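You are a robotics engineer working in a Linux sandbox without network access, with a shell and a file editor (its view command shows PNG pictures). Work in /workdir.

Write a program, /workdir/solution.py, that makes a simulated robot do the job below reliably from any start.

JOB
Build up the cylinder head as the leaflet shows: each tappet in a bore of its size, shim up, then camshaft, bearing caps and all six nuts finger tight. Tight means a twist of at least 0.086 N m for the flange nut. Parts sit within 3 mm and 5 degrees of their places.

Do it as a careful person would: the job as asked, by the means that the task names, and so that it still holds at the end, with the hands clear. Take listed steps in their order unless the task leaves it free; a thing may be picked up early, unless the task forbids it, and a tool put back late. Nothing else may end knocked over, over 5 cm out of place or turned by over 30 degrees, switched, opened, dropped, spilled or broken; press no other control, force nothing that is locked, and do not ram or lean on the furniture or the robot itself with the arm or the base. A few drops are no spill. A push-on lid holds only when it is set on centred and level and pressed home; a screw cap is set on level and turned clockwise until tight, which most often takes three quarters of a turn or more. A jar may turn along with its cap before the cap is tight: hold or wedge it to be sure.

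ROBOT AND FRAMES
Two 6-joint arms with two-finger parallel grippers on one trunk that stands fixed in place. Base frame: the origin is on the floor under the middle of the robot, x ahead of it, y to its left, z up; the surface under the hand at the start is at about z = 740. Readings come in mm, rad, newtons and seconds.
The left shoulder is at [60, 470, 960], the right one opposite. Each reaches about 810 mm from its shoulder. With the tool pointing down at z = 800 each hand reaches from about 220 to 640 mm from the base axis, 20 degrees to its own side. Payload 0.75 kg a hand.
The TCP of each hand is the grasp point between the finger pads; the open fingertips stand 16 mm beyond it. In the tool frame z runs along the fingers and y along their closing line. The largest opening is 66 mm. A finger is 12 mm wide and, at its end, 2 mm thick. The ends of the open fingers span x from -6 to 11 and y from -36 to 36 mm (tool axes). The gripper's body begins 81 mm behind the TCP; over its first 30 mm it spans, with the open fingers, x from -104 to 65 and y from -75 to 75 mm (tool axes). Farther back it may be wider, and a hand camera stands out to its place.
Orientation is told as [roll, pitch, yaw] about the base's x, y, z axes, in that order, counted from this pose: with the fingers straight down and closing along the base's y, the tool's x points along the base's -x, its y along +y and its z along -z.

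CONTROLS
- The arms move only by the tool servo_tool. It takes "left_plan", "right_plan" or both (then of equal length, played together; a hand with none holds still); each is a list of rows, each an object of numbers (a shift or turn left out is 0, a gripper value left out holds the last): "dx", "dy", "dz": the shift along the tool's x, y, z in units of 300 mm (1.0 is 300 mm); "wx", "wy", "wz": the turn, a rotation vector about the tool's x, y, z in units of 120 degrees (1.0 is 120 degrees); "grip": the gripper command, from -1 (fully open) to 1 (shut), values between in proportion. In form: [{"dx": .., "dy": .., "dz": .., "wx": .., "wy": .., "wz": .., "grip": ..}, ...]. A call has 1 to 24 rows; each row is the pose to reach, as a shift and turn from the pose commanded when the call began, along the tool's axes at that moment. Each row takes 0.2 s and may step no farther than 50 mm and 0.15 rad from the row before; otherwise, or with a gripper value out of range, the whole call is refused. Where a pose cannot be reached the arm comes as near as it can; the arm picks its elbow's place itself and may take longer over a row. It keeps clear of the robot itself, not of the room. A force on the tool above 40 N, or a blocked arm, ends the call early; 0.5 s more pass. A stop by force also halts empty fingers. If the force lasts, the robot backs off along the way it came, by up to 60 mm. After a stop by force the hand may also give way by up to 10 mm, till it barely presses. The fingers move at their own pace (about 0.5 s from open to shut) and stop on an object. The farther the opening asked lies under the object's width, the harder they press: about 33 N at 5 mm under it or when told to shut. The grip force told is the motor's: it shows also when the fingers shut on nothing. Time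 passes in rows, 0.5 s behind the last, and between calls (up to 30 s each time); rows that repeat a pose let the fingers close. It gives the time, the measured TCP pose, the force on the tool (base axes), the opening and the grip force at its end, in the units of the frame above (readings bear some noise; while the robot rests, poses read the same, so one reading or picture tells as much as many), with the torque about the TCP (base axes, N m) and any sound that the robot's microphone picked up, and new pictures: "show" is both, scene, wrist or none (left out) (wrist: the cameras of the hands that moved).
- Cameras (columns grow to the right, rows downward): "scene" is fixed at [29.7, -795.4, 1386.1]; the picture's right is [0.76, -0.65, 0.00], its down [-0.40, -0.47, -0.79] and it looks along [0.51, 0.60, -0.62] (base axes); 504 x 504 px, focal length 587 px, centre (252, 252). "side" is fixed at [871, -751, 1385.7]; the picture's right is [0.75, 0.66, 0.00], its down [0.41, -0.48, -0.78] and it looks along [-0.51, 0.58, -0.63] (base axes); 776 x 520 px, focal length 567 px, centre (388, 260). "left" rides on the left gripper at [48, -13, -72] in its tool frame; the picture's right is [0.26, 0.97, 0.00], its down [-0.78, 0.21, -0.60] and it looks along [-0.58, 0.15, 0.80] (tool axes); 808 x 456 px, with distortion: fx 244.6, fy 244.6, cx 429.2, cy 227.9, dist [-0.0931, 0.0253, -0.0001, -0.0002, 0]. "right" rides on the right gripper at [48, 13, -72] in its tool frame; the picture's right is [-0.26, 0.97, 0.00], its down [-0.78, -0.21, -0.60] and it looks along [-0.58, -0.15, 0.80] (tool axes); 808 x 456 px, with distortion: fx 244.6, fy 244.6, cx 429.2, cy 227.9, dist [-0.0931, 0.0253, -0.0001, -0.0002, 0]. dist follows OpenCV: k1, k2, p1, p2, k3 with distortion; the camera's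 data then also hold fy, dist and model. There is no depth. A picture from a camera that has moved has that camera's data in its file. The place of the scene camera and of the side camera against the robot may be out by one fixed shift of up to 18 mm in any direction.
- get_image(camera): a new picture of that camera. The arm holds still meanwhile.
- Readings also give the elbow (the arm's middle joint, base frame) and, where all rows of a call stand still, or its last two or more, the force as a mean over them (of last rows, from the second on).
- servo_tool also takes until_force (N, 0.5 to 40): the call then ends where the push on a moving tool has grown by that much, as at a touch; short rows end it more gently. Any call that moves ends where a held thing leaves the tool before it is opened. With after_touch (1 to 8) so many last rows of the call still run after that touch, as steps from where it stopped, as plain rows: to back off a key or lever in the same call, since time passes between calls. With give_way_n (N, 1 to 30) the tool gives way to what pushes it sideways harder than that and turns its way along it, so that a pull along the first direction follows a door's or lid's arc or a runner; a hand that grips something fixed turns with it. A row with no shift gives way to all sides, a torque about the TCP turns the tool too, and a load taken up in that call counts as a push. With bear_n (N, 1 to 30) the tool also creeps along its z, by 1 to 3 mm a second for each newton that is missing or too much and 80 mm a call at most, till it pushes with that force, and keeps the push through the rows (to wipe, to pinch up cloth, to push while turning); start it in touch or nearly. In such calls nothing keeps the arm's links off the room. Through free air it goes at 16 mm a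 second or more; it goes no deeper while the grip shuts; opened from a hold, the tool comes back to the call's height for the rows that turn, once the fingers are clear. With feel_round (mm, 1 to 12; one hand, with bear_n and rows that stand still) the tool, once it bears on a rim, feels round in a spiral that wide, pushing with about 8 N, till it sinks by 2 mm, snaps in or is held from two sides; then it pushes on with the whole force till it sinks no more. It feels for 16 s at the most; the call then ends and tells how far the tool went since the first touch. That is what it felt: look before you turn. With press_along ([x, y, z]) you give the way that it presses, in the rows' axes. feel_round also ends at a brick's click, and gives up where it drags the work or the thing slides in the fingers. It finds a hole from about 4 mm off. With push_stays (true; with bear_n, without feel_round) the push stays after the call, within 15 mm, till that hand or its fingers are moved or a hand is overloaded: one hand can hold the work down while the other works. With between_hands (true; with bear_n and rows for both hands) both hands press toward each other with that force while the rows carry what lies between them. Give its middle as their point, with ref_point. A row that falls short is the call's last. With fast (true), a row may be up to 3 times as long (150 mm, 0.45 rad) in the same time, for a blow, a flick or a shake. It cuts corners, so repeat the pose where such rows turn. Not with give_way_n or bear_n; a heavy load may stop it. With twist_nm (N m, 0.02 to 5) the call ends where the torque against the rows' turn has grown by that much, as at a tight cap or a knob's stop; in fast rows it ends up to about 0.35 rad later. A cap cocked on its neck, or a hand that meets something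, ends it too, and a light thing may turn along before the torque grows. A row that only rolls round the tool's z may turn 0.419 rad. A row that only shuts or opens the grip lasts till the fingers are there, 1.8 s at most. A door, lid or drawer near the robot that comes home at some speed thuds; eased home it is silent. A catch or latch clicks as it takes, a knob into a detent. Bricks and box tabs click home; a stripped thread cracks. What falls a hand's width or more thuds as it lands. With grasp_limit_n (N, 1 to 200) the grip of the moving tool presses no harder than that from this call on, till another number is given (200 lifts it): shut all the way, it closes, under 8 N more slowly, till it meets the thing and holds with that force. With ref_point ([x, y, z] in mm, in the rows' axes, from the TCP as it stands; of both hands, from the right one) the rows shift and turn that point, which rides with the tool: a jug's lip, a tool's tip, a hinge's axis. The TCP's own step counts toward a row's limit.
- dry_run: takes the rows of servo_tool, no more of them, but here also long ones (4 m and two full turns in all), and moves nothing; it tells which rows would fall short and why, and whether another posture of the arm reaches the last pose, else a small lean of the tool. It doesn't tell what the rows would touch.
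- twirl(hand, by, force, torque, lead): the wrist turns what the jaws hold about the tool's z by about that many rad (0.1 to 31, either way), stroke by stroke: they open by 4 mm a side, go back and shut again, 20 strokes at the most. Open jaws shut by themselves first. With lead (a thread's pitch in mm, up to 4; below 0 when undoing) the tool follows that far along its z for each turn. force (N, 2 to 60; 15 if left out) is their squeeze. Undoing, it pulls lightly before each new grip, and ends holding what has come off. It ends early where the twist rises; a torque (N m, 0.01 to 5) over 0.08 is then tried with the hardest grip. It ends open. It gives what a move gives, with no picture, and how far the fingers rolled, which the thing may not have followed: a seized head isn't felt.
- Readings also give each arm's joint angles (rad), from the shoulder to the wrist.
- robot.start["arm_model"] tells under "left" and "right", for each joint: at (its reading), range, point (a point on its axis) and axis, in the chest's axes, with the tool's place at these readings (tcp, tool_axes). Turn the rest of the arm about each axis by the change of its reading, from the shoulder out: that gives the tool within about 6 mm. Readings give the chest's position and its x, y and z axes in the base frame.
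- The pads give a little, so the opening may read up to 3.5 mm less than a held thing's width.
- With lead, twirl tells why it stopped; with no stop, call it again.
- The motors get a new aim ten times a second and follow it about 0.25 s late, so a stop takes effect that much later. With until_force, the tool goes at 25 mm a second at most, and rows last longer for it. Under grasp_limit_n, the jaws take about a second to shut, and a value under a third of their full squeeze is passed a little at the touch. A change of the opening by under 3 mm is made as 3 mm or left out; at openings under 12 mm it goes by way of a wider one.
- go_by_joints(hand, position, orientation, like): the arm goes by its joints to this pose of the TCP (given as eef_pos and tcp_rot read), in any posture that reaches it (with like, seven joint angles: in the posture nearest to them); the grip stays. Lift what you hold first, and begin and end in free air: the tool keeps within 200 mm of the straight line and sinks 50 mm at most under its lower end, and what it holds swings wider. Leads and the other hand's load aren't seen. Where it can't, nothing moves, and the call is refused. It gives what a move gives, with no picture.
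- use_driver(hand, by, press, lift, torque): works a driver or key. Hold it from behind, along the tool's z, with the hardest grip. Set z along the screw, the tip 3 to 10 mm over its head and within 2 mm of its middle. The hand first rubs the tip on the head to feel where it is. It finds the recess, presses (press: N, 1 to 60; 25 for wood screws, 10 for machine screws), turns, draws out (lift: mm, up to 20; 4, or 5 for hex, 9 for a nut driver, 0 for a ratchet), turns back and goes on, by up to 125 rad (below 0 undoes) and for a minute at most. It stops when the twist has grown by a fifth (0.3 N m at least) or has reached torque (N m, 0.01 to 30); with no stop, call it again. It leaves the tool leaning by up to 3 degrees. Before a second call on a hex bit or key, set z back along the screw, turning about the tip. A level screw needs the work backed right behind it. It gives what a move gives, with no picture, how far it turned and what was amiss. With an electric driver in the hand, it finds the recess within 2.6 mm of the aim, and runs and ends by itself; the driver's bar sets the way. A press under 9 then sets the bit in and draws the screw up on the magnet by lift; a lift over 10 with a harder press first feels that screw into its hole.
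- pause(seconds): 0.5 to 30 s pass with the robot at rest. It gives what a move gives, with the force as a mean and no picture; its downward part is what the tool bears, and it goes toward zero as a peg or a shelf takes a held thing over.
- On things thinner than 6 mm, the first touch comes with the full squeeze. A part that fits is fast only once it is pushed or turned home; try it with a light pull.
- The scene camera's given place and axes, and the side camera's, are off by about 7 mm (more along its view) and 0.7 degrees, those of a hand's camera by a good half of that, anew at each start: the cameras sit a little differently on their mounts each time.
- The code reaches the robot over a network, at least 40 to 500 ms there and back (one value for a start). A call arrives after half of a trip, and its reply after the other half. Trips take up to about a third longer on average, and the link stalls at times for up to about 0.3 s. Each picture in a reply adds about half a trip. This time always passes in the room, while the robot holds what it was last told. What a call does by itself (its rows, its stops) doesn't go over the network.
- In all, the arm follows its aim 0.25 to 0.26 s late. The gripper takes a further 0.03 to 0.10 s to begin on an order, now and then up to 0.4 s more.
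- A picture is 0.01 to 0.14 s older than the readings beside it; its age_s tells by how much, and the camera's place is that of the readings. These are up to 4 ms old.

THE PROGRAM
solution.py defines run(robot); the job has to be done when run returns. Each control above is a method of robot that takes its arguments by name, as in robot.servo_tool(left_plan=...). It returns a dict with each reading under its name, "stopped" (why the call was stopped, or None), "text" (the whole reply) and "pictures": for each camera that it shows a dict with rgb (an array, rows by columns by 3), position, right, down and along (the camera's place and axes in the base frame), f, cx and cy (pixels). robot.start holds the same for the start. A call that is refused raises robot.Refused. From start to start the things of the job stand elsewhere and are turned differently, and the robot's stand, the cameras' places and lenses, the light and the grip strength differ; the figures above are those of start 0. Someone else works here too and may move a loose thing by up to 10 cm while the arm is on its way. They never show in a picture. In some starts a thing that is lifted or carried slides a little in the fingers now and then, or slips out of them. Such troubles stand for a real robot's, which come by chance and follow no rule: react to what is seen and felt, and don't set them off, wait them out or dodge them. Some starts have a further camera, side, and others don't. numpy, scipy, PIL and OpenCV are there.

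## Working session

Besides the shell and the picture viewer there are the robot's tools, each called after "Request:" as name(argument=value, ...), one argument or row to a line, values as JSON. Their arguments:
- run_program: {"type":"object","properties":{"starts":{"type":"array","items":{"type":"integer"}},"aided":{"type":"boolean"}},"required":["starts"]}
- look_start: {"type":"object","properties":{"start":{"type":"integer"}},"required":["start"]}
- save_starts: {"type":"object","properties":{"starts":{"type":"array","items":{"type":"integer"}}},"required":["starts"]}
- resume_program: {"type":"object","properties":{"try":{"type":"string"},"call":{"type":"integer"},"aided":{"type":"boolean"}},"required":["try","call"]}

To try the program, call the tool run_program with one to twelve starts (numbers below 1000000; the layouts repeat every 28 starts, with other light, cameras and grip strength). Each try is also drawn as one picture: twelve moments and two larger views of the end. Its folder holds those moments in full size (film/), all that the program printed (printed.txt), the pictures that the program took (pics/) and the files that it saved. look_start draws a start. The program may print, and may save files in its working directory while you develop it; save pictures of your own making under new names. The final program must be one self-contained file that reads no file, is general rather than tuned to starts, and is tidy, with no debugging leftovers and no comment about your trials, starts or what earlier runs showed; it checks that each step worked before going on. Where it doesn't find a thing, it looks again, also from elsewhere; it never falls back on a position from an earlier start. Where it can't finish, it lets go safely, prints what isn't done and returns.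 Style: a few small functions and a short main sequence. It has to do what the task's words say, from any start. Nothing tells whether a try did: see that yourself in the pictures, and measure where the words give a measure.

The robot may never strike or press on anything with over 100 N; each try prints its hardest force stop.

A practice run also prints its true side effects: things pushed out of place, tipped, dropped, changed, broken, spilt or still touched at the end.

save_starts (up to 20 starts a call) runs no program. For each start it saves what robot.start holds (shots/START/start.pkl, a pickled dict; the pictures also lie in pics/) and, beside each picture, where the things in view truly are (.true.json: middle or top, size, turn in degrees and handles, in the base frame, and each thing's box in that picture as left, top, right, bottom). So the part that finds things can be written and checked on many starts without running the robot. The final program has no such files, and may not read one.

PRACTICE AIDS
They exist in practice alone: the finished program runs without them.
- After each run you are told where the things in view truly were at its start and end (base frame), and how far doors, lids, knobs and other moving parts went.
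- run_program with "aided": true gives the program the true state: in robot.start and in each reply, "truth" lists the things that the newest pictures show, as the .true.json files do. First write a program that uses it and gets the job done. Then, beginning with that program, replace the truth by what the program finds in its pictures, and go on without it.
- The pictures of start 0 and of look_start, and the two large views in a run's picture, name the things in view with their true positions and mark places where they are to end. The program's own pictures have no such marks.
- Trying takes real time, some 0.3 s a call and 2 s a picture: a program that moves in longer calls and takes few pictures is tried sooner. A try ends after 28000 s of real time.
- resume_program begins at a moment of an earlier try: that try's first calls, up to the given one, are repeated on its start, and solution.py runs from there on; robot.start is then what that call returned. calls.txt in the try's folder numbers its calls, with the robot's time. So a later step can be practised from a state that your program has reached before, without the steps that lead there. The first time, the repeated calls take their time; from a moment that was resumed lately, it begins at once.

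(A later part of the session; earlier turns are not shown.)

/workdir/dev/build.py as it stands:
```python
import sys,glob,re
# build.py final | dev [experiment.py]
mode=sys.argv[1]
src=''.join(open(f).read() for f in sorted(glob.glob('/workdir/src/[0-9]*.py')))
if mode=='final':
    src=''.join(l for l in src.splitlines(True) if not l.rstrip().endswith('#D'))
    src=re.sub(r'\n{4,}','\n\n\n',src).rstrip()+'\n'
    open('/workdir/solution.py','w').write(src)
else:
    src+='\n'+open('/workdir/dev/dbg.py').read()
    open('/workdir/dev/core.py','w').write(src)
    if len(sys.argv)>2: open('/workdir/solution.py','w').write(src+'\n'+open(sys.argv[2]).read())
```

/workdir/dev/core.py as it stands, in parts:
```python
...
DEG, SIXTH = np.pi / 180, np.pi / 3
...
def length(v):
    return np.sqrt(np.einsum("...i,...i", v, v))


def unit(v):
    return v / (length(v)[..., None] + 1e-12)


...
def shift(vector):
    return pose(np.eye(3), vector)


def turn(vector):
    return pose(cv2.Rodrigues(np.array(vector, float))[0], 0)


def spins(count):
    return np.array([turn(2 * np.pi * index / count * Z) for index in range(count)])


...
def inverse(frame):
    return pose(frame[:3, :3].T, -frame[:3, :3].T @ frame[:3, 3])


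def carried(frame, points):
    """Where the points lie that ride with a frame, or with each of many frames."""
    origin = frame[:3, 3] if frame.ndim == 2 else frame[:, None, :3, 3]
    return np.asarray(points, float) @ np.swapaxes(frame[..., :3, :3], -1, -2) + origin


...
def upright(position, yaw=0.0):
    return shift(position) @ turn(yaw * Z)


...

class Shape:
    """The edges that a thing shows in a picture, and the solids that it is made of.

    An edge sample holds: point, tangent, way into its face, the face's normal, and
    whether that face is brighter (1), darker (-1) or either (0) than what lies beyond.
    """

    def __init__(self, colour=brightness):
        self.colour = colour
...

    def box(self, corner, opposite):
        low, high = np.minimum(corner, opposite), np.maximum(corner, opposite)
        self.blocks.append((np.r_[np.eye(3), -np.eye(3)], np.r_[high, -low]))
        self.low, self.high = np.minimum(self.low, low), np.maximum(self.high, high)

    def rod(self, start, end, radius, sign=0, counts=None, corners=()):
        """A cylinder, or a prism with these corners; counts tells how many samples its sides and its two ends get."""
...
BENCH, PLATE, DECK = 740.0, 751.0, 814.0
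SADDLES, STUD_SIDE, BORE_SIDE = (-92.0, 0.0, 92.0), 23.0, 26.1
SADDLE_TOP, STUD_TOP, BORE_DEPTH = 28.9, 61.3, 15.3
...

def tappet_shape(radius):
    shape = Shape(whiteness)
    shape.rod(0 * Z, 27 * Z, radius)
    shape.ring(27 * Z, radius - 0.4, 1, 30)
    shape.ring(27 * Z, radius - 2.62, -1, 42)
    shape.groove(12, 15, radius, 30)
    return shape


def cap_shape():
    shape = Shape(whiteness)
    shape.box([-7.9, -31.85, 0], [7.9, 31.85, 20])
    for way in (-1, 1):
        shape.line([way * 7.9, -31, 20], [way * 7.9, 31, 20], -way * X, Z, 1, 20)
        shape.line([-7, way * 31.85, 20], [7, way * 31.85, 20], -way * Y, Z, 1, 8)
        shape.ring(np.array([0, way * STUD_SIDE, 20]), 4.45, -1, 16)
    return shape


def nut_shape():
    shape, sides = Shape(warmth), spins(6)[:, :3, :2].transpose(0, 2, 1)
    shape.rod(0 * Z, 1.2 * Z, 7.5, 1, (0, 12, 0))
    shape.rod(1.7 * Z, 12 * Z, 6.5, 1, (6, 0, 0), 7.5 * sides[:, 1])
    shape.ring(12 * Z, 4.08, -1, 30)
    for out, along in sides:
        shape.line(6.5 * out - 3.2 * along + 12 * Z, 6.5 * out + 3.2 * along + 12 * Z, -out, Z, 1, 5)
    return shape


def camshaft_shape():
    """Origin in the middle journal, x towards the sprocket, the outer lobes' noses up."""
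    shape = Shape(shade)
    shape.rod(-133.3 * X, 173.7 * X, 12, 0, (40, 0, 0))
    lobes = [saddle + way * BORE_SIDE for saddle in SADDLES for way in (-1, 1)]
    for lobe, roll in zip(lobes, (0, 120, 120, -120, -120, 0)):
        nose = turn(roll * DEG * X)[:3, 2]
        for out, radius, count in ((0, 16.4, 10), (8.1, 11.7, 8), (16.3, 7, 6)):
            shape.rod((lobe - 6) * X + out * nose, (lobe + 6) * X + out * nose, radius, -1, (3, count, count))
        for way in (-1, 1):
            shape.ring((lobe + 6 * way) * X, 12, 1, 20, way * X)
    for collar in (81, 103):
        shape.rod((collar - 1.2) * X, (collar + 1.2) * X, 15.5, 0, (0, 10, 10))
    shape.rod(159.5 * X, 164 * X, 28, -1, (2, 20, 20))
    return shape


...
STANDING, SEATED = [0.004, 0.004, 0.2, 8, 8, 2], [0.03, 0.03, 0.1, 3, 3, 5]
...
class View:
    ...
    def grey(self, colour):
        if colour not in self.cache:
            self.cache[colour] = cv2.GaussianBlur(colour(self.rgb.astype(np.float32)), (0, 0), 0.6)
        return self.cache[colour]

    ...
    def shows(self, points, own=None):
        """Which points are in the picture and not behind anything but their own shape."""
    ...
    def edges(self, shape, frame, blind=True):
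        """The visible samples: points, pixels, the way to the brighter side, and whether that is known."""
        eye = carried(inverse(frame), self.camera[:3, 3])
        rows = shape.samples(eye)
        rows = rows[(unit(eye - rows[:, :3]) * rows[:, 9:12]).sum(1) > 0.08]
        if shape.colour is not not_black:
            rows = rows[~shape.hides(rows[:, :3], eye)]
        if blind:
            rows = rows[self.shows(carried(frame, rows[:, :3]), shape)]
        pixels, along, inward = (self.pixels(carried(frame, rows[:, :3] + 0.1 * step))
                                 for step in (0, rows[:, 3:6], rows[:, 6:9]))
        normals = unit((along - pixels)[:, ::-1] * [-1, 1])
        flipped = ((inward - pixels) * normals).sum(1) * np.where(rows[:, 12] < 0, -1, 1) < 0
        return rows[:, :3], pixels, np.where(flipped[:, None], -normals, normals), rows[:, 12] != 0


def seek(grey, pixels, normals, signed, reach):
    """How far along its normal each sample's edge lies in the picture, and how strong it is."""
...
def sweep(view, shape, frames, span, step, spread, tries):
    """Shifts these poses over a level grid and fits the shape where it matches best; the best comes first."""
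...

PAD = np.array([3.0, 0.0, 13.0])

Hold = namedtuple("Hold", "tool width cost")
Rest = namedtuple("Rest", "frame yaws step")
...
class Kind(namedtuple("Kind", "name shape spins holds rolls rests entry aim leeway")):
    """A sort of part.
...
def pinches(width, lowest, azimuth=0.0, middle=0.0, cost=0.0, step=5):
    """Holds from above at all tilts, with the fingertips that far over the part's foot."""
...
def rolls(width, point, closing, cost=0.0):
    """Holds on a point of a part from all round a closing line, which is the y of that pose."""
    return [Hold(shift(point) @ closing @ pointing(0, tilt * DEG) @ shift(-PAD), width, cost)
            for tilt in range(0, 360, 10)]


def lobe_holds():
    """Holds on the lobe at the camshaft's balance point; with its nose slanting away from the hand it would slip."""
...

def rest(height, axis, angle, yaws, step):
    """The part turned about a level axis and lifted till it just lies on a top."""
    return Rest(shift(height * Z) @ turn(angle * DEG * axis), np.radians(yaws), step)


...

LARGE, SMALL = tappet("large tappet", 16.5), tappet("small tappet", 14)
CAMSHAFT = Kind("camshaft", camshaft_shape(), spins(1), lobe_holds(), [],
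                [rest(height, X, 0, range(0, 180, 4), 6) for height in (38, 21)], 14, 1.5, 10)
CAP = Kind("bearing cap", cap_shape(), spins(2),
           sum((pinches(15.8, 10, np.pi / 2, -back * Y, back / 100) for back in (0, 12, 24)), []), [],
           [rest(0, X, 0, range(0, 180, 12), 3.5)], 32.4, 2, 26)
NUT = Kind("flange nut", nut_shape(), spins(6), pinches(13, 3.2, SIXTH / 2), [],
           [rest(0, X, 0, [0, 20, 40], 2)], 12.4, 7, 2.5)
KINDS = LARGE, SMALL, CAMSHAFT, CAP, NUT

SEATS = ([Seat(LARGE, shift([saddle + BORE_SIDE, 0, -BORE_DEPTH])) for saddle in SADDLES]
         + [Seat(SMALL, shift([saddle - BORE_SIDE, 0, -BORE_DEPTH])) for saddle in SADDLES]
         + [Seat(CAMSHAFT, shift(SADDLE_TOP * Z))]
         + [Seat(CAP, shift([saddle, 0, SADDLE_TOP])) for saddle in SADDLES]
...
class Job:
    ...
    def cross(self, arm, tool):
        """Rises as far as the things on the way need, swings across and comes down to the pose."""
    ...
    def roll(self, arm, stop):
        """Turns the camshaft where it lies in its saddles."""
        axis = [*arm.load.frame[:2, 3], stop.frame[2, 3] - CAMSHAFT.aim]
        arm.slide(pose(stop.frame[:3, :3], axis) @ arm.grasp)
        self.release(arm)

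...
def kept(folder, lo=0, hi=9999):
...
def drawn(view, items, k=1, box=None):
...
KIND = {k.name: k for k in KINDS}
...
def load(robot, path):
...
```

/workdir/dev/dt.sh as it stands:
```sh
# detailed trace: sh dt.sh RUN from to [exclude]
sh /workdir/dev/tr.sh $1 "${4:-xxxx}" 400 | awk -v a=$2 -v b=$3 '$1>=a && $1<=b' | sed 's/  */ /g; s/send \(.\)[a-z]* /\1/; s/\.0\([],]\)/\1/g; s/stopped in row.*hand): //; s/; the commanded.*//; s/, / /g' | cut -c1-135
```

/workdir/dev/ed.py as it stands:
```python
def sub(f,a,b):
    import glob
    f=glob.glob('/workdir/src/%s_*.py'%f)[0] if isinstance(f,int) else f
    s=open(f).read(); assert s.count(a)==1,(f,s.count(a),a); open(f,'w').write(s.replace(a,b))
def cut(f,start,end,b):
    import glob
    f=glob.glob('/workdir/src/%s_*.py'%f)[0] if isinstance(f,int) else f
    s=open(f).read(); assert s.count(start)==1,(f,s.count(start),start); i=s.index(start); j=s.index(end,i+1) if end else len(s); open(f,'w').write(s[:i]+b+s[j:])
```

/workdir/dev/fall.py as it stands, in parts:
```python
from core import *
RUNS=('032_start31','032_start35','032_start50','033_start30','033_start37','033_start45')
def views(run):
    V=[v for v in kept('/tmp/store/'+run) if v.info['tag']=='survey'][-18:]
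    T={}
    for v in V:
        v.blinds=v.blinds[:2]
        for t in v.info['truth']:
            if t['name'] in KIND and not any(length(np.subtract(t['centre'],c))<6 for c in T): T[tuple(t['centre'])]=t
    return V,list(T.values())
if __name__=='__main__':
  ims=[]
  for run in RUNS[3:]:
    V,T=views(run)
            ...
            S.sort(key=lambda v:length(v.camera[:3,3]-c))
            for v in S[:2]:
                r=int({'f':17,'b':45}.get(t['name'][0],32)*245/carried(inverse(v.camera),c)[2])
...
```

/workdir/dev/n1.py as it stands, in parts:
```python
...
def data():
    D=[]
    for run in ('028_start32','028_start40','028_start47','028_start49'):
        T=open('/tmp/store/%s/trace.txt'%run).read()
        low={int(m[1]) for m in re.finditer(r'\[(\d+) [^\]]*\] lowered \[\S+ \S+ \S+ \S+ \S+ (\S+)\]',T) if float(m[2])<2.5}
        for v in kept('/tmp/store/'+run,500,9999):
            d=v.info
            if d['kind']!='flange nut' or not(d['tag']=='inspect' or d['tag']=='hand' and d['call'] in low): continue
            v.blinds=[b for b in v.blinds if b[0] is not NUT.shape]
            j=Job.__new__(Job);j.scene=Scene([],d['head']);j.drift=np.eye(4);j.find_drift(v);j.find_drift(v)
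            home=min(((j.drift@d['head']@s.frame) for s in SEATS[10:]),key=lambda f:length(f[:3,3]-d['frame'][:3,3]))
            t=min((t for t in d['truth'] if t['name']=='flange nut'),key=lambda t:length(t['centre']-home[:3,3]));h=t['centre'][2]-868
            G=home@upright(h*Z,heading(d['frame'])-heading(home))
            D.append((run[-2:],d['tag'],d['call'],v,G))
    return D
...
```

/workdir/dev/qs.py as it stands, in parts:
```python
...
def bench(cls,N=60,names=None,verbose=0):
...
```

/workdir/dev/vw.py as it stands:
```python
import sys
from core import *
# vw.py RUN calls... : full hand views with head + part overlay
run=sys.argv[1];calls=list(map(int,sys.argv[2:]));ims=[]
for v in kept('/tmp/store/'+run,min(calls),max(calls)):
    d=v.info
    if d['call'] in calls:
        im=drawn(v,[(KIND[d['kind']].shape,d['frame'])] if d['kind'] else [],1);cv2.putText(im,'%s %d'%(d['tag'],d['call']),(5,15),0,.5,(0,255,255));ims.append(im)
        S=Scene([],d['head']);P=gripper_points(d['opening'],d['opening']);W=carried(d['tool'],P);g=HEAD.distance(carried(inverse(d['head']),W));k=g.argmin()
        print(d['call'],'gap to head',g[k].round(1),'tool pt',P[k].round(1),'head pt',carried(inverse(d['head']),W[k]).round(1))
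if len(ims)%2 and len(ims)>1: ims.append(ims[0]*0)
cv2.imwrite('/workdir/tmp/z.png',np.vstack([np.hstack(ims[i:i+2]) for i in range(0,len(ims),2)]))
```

```bash
cd /workdir && cat > dev/n2.py <<'E'
from core import *
import core,pickle,os
RUNS=('028_start32','028_start40','028_start47','028_start49','028_start29','028_start39','032_start31','032_start35','032_start50','033_start30','033_start37','033_start45')
def data():
    if os.path.exists('/tmp/store/nuts.pkl'): return pickle.load(open('/tmp/store/nuts.pkl','rb'))
    D=[]
    for run in RUNS:
        ns=0
        for v in kept('/tmp/store/'+run):
            d=v.info;v.blinds=[b for b in v.blinds if b[0] is not NUT.shape]
            if d['tag']=='locate' and d['kind']=='flange nut':
                t=min((t for t in d['truth'] if t['name']=='flange nut'),key=lambda t:length(t['centre']-d['frame'][:3,3]))
                if length(t['centre']-d['frame'][:3,3]-6*Z)<12 and t['tilt']<3: D.append((run[-2:],'locate',d['call'],v,d['frame']))
            if d['tag']=='survey' and d['call']<90:
                for t in d['truth']:
                    if t['name']=='flange nut' and t['tilt']<3 and v.shows(np.array([t['centre']])).all() and length(t['centre'][:2]-d['more']['centre'])<200:
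                        m=sweep(v,NUT.shape,[upright(np.array(t['centre'])-6*Z,y*DEG) for y in (0,20,40)],12,2,STANDING,3)[0]
                        D.append((run[-2:],'survey',d['call'],v,m.frame))
            v.cache={};v.info={k:d[k] for k in d if k!='jpg'}
    pickle.dump(D,open('/tmp/store/nuts.pkl','wb'));return D
def groups(v,S,F):
    P,px,n,sg=v.edges(S,F);g,s=seek(v.grey(S.colour),px,n,sg,2);ok=(s>6)&(abs(g-np.median(g[s>6]))<1)
    r=length(P[:,:2]);k=np.where(P[:,2]<1.5,0,np.where(P[:,2]<11.9,1,np.where(r<5,2,3)))
    return [(ok[k==i].sum(),(k==i).sum()) for i in range(4)]
if __name__=='__main__':
    D=data();R={}
    for run,tag,call,v,F in D:
        los=F[:3,3]+12*Z-v.camera[:3,3];a=np.degrees(np.arccos(-unit(los)[2]))
        key=(tag,int(a//10)*10) if tag=='locate' else (tag,run)
        R.setdefault(key,[]).append(groups(v,NUT.shape,F));v.cache={}
    for k in sorted(R):
        A=np.array(R[k]);sh=A[:,:,0].sum(1)/A[:,:,1].sum(1);print(k,len(A),' '.join('%s %.1f/%.1f'%(n,*x) for n,x in zip(('flange','sides','hole','top'),A.mean(0))),'share min %.2f mean %.2f'%(sh.min(),sh.mean()))
E
time dev/py n2.py
```

```text
('locate', 0) 3 flange 11.7/12.0 sides 12.0/12.0 hole 30.0/30.0 top 19.0/30.0 share min 0.86 mean 0.87
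('locate', 10) 7 flange 11.3/12.0 sides 8.6/12.0 hole 30.0/30.0 top 26.4/30.0 share min 0.83 mean 0.91
('locate', 20) 11 flange 10.3/12.0 sides 5.3/12.0 hole 30.0/30.0 top 30.0/30.0 share min 0.75 mean 0.90
('locate', 30) 5 flange 11.0/12.0 sides 4.0/12.0 hole 30.0/30.0 top 30.0/30.0 share min 0.88 mean 0.89
('locate', 40) 6 flange 10.2/12.0 sides 3.8/12.0 hole 30.0/30.0 top 30.0/30.0 share min 0.82 mean 0.88
('locate', 50) 20 flange 8.9/12.0 sides 6.0/12.0 hole 30.0/30.0 top 29.5/30.0 share min 0.77 mean 0.89
('locate', 60) 19 flange 7.9/11.8 sides 4.5/12.0 hole 30.0/30.0 top 29.9/30.0 share min 0.75 mean 0.86
('locate', 70) 33 flange 6.8/11.5 sides 4.7/12.0 hole 29.0/30.0 top 27.9/30.0 share min 0.61 mean 0.82
('locate', 80) 11 flange 6.9/12.0 sides 2.1/12.0 hole 12.5/27.3 top 22.6/27.9 share min 0.40 mean 0.56
('survey', '29') 12 flange 9.8/11.4 sides 10.8/11.5 hole 28.6/28.7 top 26.8/28.8 share min 0.82 mean 0.94
('survey', '30') 11 flange 11.6/12.0 sides 9.4/12.0 hole 29.7/30.0 top 29.6/30.0 share min 0.87 mean 0.96
('survey', '31') 12 flange 8.8/11.0 sides 9.7/11.0 hole 26.7/28.8 top 27.8/28.8 share min 0.79 mean 0.92
('survey', '32') 6 flange 10.5/12.0 sides 12.0/12.0 hole 30.0/30.0 top 26.2/30.0 share min 0.86 mean 0.94
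('survey', '35') 18 flange 12.0/12.0 sides 11.4/12.0 hole 21.7/30.0 top 25.9/30.0 share min 0.73 mean 0.85
('survey', '37') 9 flange 10.2/11.7 sides 9.9/10.7 hole 29.7/30.0 top 25.1/30.0 share min 0.86 mean 0.91
('survey', '39') 11 flange 9.3/10.5 sides 9.3/10.4 hole 25.8/26.2 top 24.9/26.8 share min 0.70 mean 0.92
('survey', '40') 6 flange 11.5/12.0 sides 8.8/12.0 hole 30.0/30.0 top 28.8/30.0 share min 0.90 mean 0.94
('survey', '45') 7 flange 8.9/10.4 sides 8.6/10.3 hole 29.3/29.3 top 26.4/27.3 share min 0.90 mean 0.95
('survey', '47') 6 flange 12.0/12.0 sides 9.7/12.0 hole 30.0/30.0 top 29.5/30.0 share min 0.94 mean 0.97
('survey', '49') 9 flange 10.1/12.0 sides 11.3/12.0 hole 29.6/30.0 top 27.6/30.0 share min 0.86 mean 0.94
('survey', '50') 14 flange 10.1/11.6 sides 10.4/11.6 hole 29.4/29.4 top 27.7/29.2 share min 0.86 mean 0.95
real	0m18.944s
user	0m17.998s
sys	0m0.872s
```

```bash
cd /workdir && sed -i 's/for run in RUNS\[3:\]:/for run in RUNS:/; s/for v in S\[:2\]:/for v in S[:1]+S[3:4]:/' dev/fall.py && dev/py fall.py && python3 -c "
import cv2;print(cv2.imread('/workdir/tmp/z.png').shape)"
```

```text
(1050, 1500, 3)
```

View /workdir/tmp/z.png

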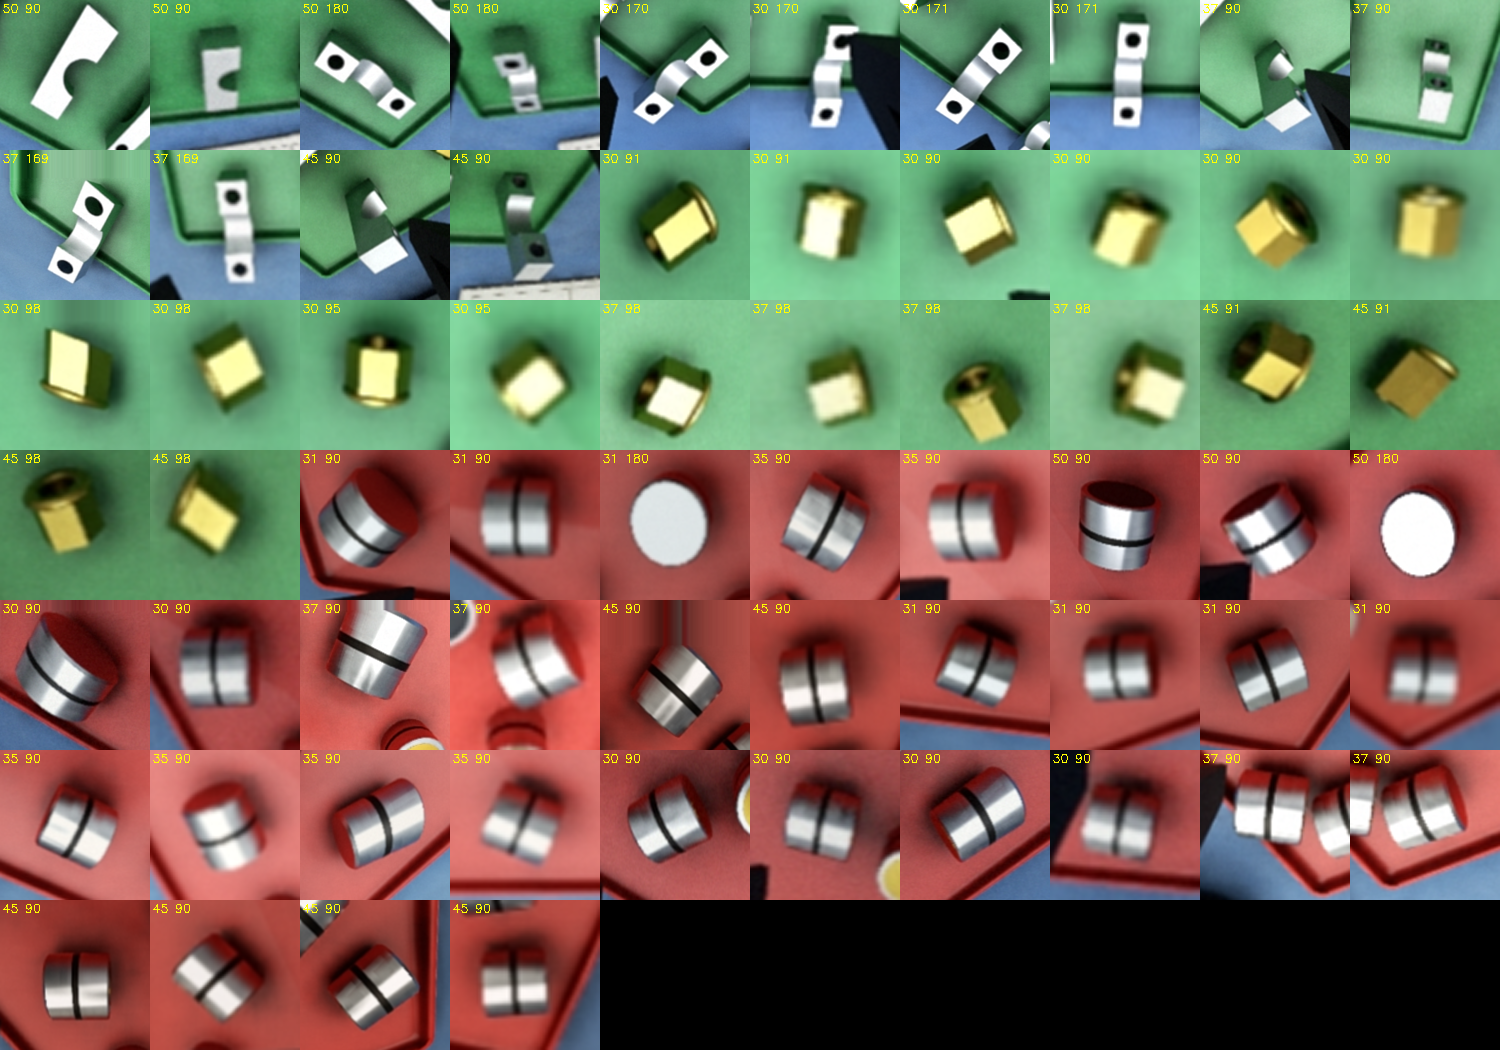

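```bash
cd /workdir && grep -n "TROUBLE\|TOPPLE" runs/033_start45/trace.txt | cut -c1-150; ls runs/033_start45 runs/033_start45/pics | head -30 | tr '\n' ' '; cat dev/tr.sh
```

```text
98:[60 116s c27] TOPPLE large tappet 50 70
124:[76 143s c28] TOPPLE small tappet 50 70
153:[94 173s c29] TOPPLE small tappet 50 110
178:[109 203s c30] TOPPLE bearing cap 45 10
202:[124 222s c30] TOPPLE bearing cap 50 95
229:[141 250s c31] TOPPLE bearing cap 15 70
258:[159 281s c32] TOPPLE flange nut 50 70
284:[175 304s c33] TROUBLE the flange nut is not where it was
303:[186 317s c34] TROUBLE the flange nut is not where it was
332:[203 345s c35] TROUBLE the fingers missed the flange nut
356:[217 364s c36] TOPPLE flange nut 40 80
runs/033_start45: calls.txt fallen.pkl film film.png pics printed.txt solution.py trace.txt views00.pkl views01.pkl  runs/033_start45/pics: 000_left.json 000_left.png 000_right.json 000_right.png 000_scene.json 000_scene.png 000_side.json 000_side.png 003_left.json 003_left.png 005_left.json 005_left.png 009_right.json 009_right.png 011_right.json 011_right.png 014_left.json cut -c1-${3:-170} /workdir/runs/$1*/trace.txt | sed 's/^\[\([0-9]*\) [^]]*\]/\1/' | grep -Ev "${2:-send|settle}"
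```

```bash
cd /workdir && sh dev/dt.sh 033_start45 186 203; dev/py vw.py 033_start45 202 203 | tail -2
```

```text
186 locate (32 0.38) [0 -0 3.2 1.5 1.8 0.3]
186 LOST flange nut [356.1 -288.4 743.5] TRUE [353 -281 750] yaw -93.0 tilt 0 off [ 3.1 -7.4 -0.5]
186 TROUBLE the flange nut is not where it was
186 cross right 900 [395.4 -410.3 805.7]
187 r12 at [350.3 -283 900.2] e [0 -33 -19 -3 12 -2] q [1023 346 1939 -851 1398 2370] w 29.0 F [0.5 -0.5 -3.7] 
188 r24 at [329.5 -374.4 862.4] e [-4 -4 -11 5 5 -5] q [281 367 1901 66 1444 -603] w 29.0 F [-6.9 -2.2 0.3] 
189 r14 at [395.6 -410.2 900.3] e [-4 -4 -10 10 4 -5] q [-171 378 1877 626 1473 -2414] w 29.0 F [-4.8 1.9 1.4] 
190 r10 at [394.8 -410.1 806.1] e [1 -0 -14 5 -2 -2] q [-173 600 1904 658 1285 -2581] w 29.0 F [-5.6 1 2.5] 
191 r1 at [395 -410.1 805.9] e [1 -0 -15 3 0 2] q [-173 600 1905 660 1283 -2585] w 40.9 F [-5.4 0.4 2.3] 
192 locate (76 0.9) [0 -0.1 1.5 3.5 2.1 2.1]
193 r1 at [395.6 -409.9 805.7] e [-1 -1 -12 5 0 1] q [-172 601 1902 658 1283 -2584] w 29.0 F [-5.2 1.2 2.4] 
194 r6 at [395.1 -404.4 777.8] e [1 8 -12 -2 -11 4] q [-156 683 1881 670 1247 -2643] w 28.5 F [-5.7 1.2 12] 
195 locate (70 0.83) [-0 -0.1 0.6 1.6 1.1 0.1]
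195 centre [1.9 0.4 15]
196 r2 at [393.7 -400.5 777.2] e [-5 11 1 -16 -5 9] q [-148 684 1887 678 1244 -2645] w 29.2 F [4.5 1.7 12.4] 
196 centre [0.5 4.4 14.4]
197 r2 at [394.8 -400.7 776.8] e [-11 9 -6 -21 -9 11] q [-148 688 1881 678 1247 -2647] w 29.2 F [-5.2 5.7 15] 
197 centre [1.6 4.1 14.1]
198 r2 at [394.6 -401.1 776.7] e [-13 10 6 -22 -9 12] q [-149 688 1881 677 1247 -2648] w 29.2 F [1.2 4.5 16] 
198 centre [1.4 3.7 13.9]
199 r2 at [394.5 -402.1 776.8] e [-12 12 6 -21 -9 11] q [-152 687 1882 675 1247 -2647] w 29.2 F [1.5 5 16.1] 
199 centre [1.3 2.7 14]
200 r2 at [394.4 -402.3 776.7] e [-11 14 6 -21 -9 12] q [-152 688 1882 675 1247 -2647] w 29.2 F [2.9 3.9 15.9] 
200 lower [1.2 2.5 13.9] strain 16.43
200 centre [1.2 2.5 13.9]
201 r2 at [394.1 -402.2 776.5] e [-9 15 5 -22 -9 12] q [-153 689 1883 676 1248 -2648] w 29.4 F [1.5 5.3 16.9] 
201 centre [0.9 2.7 13.7]
202 r2 at [393 -403.4 775] e [-8 13 -4 -15 -11 9] q [-154 693 1881 669 1249 -2646] w 29.2 F [-3.9 3.2 14.7] 
202 centre [-0.2 1.4 12.3]
203 locate (72 0.86) [-0 -0 -2.3 0.7 -0.1 0.1]
203 grasp error [1.5 0.7 1.6 10 -0 7.1] TRUE [393 -400 750] yaw -93.0 tilt 0 off [-2.6 3.4 -1. ]
203 TROUBLE the fingers missed the flange nut
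203 cross right 840 [393 -349.1 806]
203 gap to head 228.0 tool pt [ -1.5 -16.9  16.8] head pt [-371.2   97.1  -47.8]
```

View /workdir/tmp/z.png

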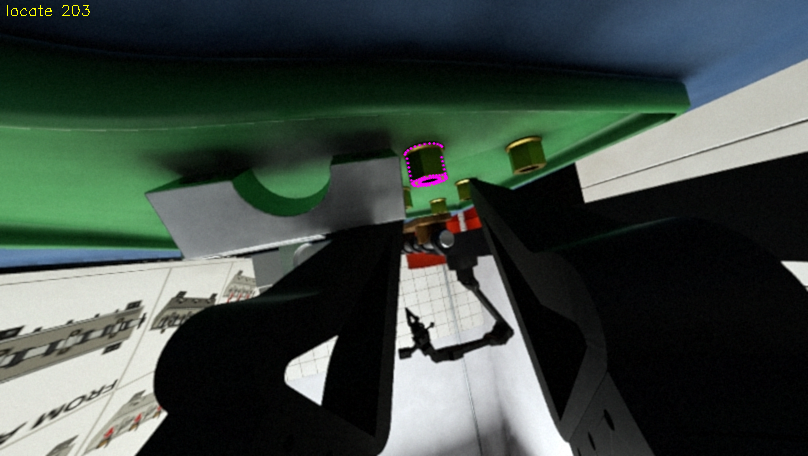

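```bash
cd /workdir && cp -r src tmp/src_033 && cat > tmp/e.py <<'E'
from ed import *
cut(2,'class Shape:','    def box(','''SHINY = 2


class Shape:
    """The edges that a thing shows in a picture, and the solids that it is made of.

    An edge sample holds: point, tangent, way into its face, the face's normal, and
    whether that face is brighter (1), darker (-1) or either (0) than what lies beyond.
    Times SHINY, this holds only while the metal mirrors the ceiling and not the bench.
    """

    def __init__(self, colour=brightness):
        self.colour = colour
        self.edges, self.outlines, self.blocks, self.rods, self.pits = [], [], [], [], []
        self.low, self.high = np.full(3, np.inf), np.full(3, -np.inf)

    def line(self, start, end, inward, normal, sign, count):
        start, end = np.array(start, float), np.array(end, float)
        for part in (np.arange(count) + 0.5) / count:
            self.edges.append(np.r_[start + part * (end - start), unit(end - start), inward, normal, sign])

    def face(self, corners, pitch):
        """A flat of metal whose corners run anticlockwise."""
        sides = np.stack([corners, np.roll(corners, -1, 0)], 1)
        normal = unit(np.cross(sides[:, 0], sides[:, 1]).sum(0))
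        for start, end in sides:
            self.line(start, end, np.cross(normal, unit(end - start)), normal, SHINY, round(length(end - start) / pitch))

    def ring(self, centre, radius, sign, count, axis=Z):
        first = np.cross(Y, axis)
        for angle in np.arange(count) * 2 * np.pi / count:
            out = first * np.cos(angle) + np.cross(axis, first) * np.sin(angle)
            self.edges.append(np.r_[centre + radius * out, np.cross(axis, out), -out, axis, sign])

    def band(self, low, high, radius, sign, count):
        for out, along in spins(count)[:, :3, :2].transpose(0, 2, 1):
            for height, inward in ((low, Z), (high, -Z)):
                self.edges.append(np.r_[radius * out + height * Z, along, inward, unit(out - 0.15 * Z * (sign < 0)), sign])

''')
cut(2,'def tappet_shape','def camshaft_shape','''def tappet_shape(radius):
    shape = Shape(whiteness)
    shape.rod(0 * Z, 27 * Z, radius)
    shape.ring(27 * Z, radius - 0.4, SHINY, 30)
    shape.ring(27 * Z, radius - 2.62, -SHINY, 42)
    shape.ring(0 * Z, radius - 0.2, SHINY, 54, -Z)
    shape.band(0, 26.8, radius, SHINY, 60)
    shape.band(12, 15, radius, -1, 30)
    return shape


def cap_shape():
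    shape, half, end = Shape(whiteness), 7.9, 31.85
    shape.box([-half, -end, 0], [half, end, 20])
    shape.face([(half, end, 20), (-half, end, 20), (-half, -end, 20), (half, -end, 20)], 2.6)
    arch = [(half, -12.2 * np.cos(angle), 12.2 * np.sin(angle)) for angle in np.linspace(0, np.pi, 15)]
    for spin in spins(2):
        shape.face(carried(spin, [*arch, (half, end, 0), (half, end, 20), (half, -end, 20), (half, -end, 0)]), 2.6)
        shape.face(carried(spin, [(half, end, 0), (-half, end, 0), (-half, end, 20), (half, end, 20)]), 1.3)
        shape.face(carried(spin, [(half, 12.2, 0), (-half, 12.2, 0), (-half, end, 0), (half, end, 0)]), 2.2)
        for height, axis in ((0, -Z), (20, Z)):
            shape.ring(carried(spin, [0, STUD_SIDE, height]), 4.45, -SHINY, 16, axis)
    return shape


def nut_shape():
    shape, corners = Shape(warmth), 7.5 * spins(6)[:, :3, 1]
    shape.rod(0 * Z, 1.2 * Z, 7.5, 1, (0, 12, 0))
    shape.rod(1.7 * Z, 12 * Z, 6.5, 1, (6, 0, 0), corners)
    shape.face(corners + 12 * Z, 1.5)
    shape.ring(0 * Z, 7.5, SHINY, 24, -Z)
    for height, axis in ((0, -Z), (12, Z)):
        shape.ring(height * Z, 4.08, -SHINY, 30, axis)
    for one, other in zip(np.roll(corners, 1, 0), corners):
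        shape.face([one + 1.5 * Z, other + 1.5 * Z, other + 12 * Z, one + 12 * Z], 0.9)
    return shape


''')
sub(3,'''        rows = rows[(unit(eye - rows[:, :3]) * rows[:, 9:12]).sum(1) > 0.08]
''','''        rays = unit(eye - rows[:, :3])
        facing = (rays * rows[:, 9:12]).sum(1)
        mirrored = (2 * facing[:, None] * rows[:, 9:12] - rays) @ frame[2, :3]
        rows = rows[np.where(np.abs(rows[:, 12]) == SHINY, np.minimum(facing, mirrored), facing) > 0.08]
''')
cut(5,'def rest(','LARGE, SMALL =','''def rest(height, turned, yaws, step):
    """The part turned so and lifted till it just lies on a top; it is sought at these yaws, in steps of so many mm."""
    return Rest(shift(height * Z) @ turned, np.radians(yaws), step)


def tappet(name, radius):
    holds = pinches(2 * radius, 16) + pinches(2 * radius, 20, cost=0.6)
    rests = [rest(0, UPRIGHT, [0], 3), rest(radius, ON_SIDE, range(0, 180, 12), 3), rest(27, OVER, [0], 3)]
    return Kind(name, tappet_shape(radius), spins(72), holds,
                rolls(2 * radius, 13.5 * Z, UPRIGHT) + rolls(27, 13.5 * Z, ON_END)[:1], rests, BORE_DEPTH, 8, 3.5)


''')
sub(5,'''PAD = np.array([3.0, 0.0, 13.0])
''','''PAD = np.array([3.0, 0.0, 13.0])
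UPRIGHT, ON_SIDE, ON_END, OVER = np.eye(4), turn(90 * DEG * Y), turn(90 * DEG * X), turn(180 * DEG * X)
''')
cut(5,'CAMSHAFT = Kind','KINDS =','''CAMSHAFT = Kind("camshaft", camshaft_shape(), spins(1), lobe_holds(), [],
                [rest(height, UPRIGHT, range(0, 180, 4), 6) for height in (38, 21)], 14, 1.5, 10)
CAP = Kind("bearing cap", cap_shape(), spins(2),
           sum((pinches(15.8, 10, np.pi / 2, -back * Y, back / 100) for back in (0, 12, 24)), []),
           rolls(62, 10 * Z, UPRIGHT, 0.3) + rolls(15.8, [0, 20, 10], turn(90 * DEG * Z)),
           [rest(0, UPRIGHT, range(0, 180, 12), 3.5), rest(20, OVER, range(0, 180, 12), 3.5),
            rest(7.9, ON_SIDE, range(0, 360, 12), 3.5), rest(31.85, ON_END, range(0, 180, 15), 3.5)], 32.4, 2, 26)
NUT = Kind("flange nut", nut_shape(), spins(6), pinches(13, 3.2, SIXTH / 2),
           rolls(13, 7 * Z, turn(SIXTH / 2 * Z)) + rolls(14, 7 * Z, UPRIGHT) + rolls(12, 6 * Z, ON_END)[:6],
           [rest(0, UPRIGHT, [0, 20, 40], 2), rest(12, OVER, [0], 2)]
           + [rest(7.2, ON_SIDE @ spin, range(0, 360, 20), 2.5) for spin in spins(24)[:4]], 12.4, 7, 2.5)
''')
E
dev/py ../tmp/e.py && python3 dev/build.py dev && cat > dev/f4.py <<'E'
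from fall import *
import sys,time
# local best-of-all-rests at each true part
name=sys.argv[1];ims=[];rows=[]
for run in RUNS:
    V,T=views(run)
    for t in T:
        if name not in t['name']: continue
        K=KIND[t['name']];c=np.array(t['centre']);S=[v for v in V if v.shows(c+(12 if K is not CAP else 30)*np.r_[np.eye(3),-np.eye(3)]).all() and length(v.camera[:3,3]-c)<330]
        S.sort(key=lambda v:length(v.camera[:3,3]-c));o=[]
        for i,v in enumerate(S[:1]+S[3:5]):
            M=[]
            for r in K.rests:
                F=[upright([*c[:2],BENCH+3],y)@r.frame for y in r.yaws];F=[shift((c-carried(f,K.shape.middle))*[1,1,0])@f for f in F]
                M.append(max(sweep(v,K.shape,F,15,r.step,STANDING,3),key=lambda m:m.evidence))
            k=np.argsort([-m.evidence for m in M]);m=M[k[0]];o.append('r%d %d/%.2f e%.0f>%.0f(r%d)'%(k[0],m.count,m.share,m.evidence,M[k[1]].evidence,k[1]))
            if t['tilt']>5 and i<2:
                r=int({'f':14,'b':42}.get(t['name'][0],27)*245/carried(inverse(v.camera),c)[2]);im=cv2.resize(drawn(v,[(K.shape,m.frame)],int(110/r)+1,(c,r)),(200,200),interpolation=cv2.INTER_AREA);cv2.putText(im,'%s %d r%d %.2f'%(run[-2:],t['tilt'],k[0],m.share),(2,12),0,.4,(0,255,255));ims.append(im)
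        print(run[-2:],t['name'][:5],t['tilt'],' | '.join(o))
while len(ims)%8: ims.append(0*ims[0])
cv2.imwrite('/workdir/tmp/z.png',np.vstack([np.hstack(ims[i:i+8]) for i in range(0,len(ims),8)]))
E
time dev/py f4.py nut
```

```text
31 flang 0 r0 73/0.87 e44>42(r1) | r0 57/0.68 e28>19(r1) | r0 61/0.73 e32>21(r1)
31 flang 0 r0 78/0.93 e49>38(r1) | r0 69/0.82 e40>30(r1) | r0 68/0.81 e39>27(r1)
31 flang 0 r0 72/0.86 e43>31(r1) | r0 81/0.96 e52>42(r1) | r0 76/0.90 e47>45(r1)
31 flang 0 r0 80/0.95 e51>38(r1) | r0 79/0.94 e50>45(r1) | r1 65/0.89 e39>38(r0)
31 flang 0 r0 61/0.73 e32>19(r1) | r0 84/1.00 e55>43(r1) | r0 63/0.75 e34>26(r4)
31 flang 0 r0 77/0.92 e48>35(r1) | r0 80/0.95 e51>36(r1) | r0 84/1.00 e55>36(r1)
35 flang 0 r0 76/0.90 e47>44(r1) | r0 58/0.69 e29>24(r1) | r0 59/0.70 e30>24(r1)
35 flang 0 r0 71/0.85 e42>34(r1) | r0 65/0.77 e36>35(r1) | r0 60/0.71 e31>27(r1)
35 flang 0 r0 79/0.94 e50>42(r1) | r0 74/0.88 e45>34(r1) | r0 58/0.69 e29>20(r1)
35 flang 0 r0 74/0.88 e45>38(r1) | r0 63/0.75 e34>27(r1) | r1 58/0.74 e31>30(r0)
35 flang 0 r0 78/0.93 e49>30(r1) | r0 66/0.79 e37>18(r1) | r1 59/0.81 e33>32(r0)
35 flang 0 r0 82/0.98 e53>45(r1) | r0 67/0.80 e38>28(r1) | r0 56/0.67 e27>22(r1)
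50 flang 0 r0 72/0.86 e43>42(r1) | r0 80/0.95 e51>38(r1) | r0 82/0.98 e53>33(r1)
50 flang 0 r0 82/0.98 e53>46(r1) | r0 62/0.74 e33>24(r1) | r0 83/0.99 e54>31(r1)
50 flang 0 r1 77/0.99 e50>50(r0) | r1 71/0.91 e44>40(r0) | r0 79/0.94 e50>39(r1)
50 flang 0 r0 79/0.94 e50>38(r1) | r0 80/0.95 e51>43(r1) | r0 66/0.79 e37>19(r1)
50 flang 0 r0 82/0.98 e53>46(r1) | r0 79/0.94 e50>47(r1) | r0 76/0.90 e47>38(r1)
50 flang 0 r1 69/0.88 e42>40(r0) | r0 58/0.69 e29>26(r1) | r0 77/0.92 e48>29(r1)
30 flang 91 r3 57/0.89 e35>25(r2) | r3 58/0.56 e22>20(r5) | r4 57/0.55 e21>11(r3)
30 flang 90 r4 41/0.64 e19>17(r2) | r4 57/0.55 e21>17(r3) | r4 69/0.66 e33>15(r2)
30 flang 90 r4 58/0.56 e22>11(r5) | r4 75/0.72 e39>21(r3) | r4 58/0.56 e22>11(r2)
30 flang 0 r0 81/0.96 e52>36(r1) | r0 67/0.80 e38>37(r1) | r0 63/0.75 e34>31(r1)
30 flang 98 r2 44/0.70 e22>20(r3) | r5 40/0.62 e18>12(r3) | r2 50/0.78 e28>24(r5)
30 flang 95 r2 54/0.84 e32>13(r4) | r1 54/0.74 e28>23(r0) | r3 54/0.52 e18>18(r0)
37 flang 98 r2 35/0.55 e13>8(r3) | r2 50/0.78 e28>19(r3) | r2 44/0.69 e22>19(r3)
37 flang 0 r0 76/0.94 e48>37(r1) | r0 81/0.96 e52>27(r1) | r0 67/0.80 e38>32(r1)
37 flang 98 r2 45/0.70 e23>22(r5) | r2 44/0.69 e22>17(r3) | r2 47/0.73 e25>20(r3)
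37 flang 0 r0 84/1.00 e55>41(r1) | r0 63/0.75 e34>23(r1) | r0 59/0.70 e30>29(r1)
37 flang 0 r1 73/0.94 e46>46(r0) | r0 79/0.94 e50>48(r1) | r0 80/0.95 e51>42(r1)
37 flang 0 r1 74/0.95 e47>46(r0) | r0 76/0.90 e47>34(r1) | r1 72/0.92 e45>44(r0)
45 flang 91 r5 55/0.86 e33>20(r2) | r2 70/0.67 e34>19(r3) | r3 42/0.66 e20>17(r2)
45 flang 0 r0 76/0.90 e47>43(r1) | r0 84/1.00 e55>38(r1) | r0 82/0.98 e53>33(r1)
45 flang 98 r2 43/0.67 e21>19(r5) | r2 52/0.81 e30>27(r5) | r3 40/0.62 e18>14(r4)
45 flang 0 r0 83/0.99 e54>37(r1) | r0 82/0.98 e53>32(r1) | r0 78/0.93 e49>37(r1)
45 flang 0 r1 69/0.88 e42>37(r0) | r1 74/1.00 e48>43(r0) | r0 84/1.00 e55>38(r1)
45 flang 0 r0 80/0.95 e51>48(r1) | r0 78/0.93 e49>36(r1) | r0 79/0.94 e50>47(r1)
real	0m38.316s
user	0m38.099s
sys	0m0.404s
```

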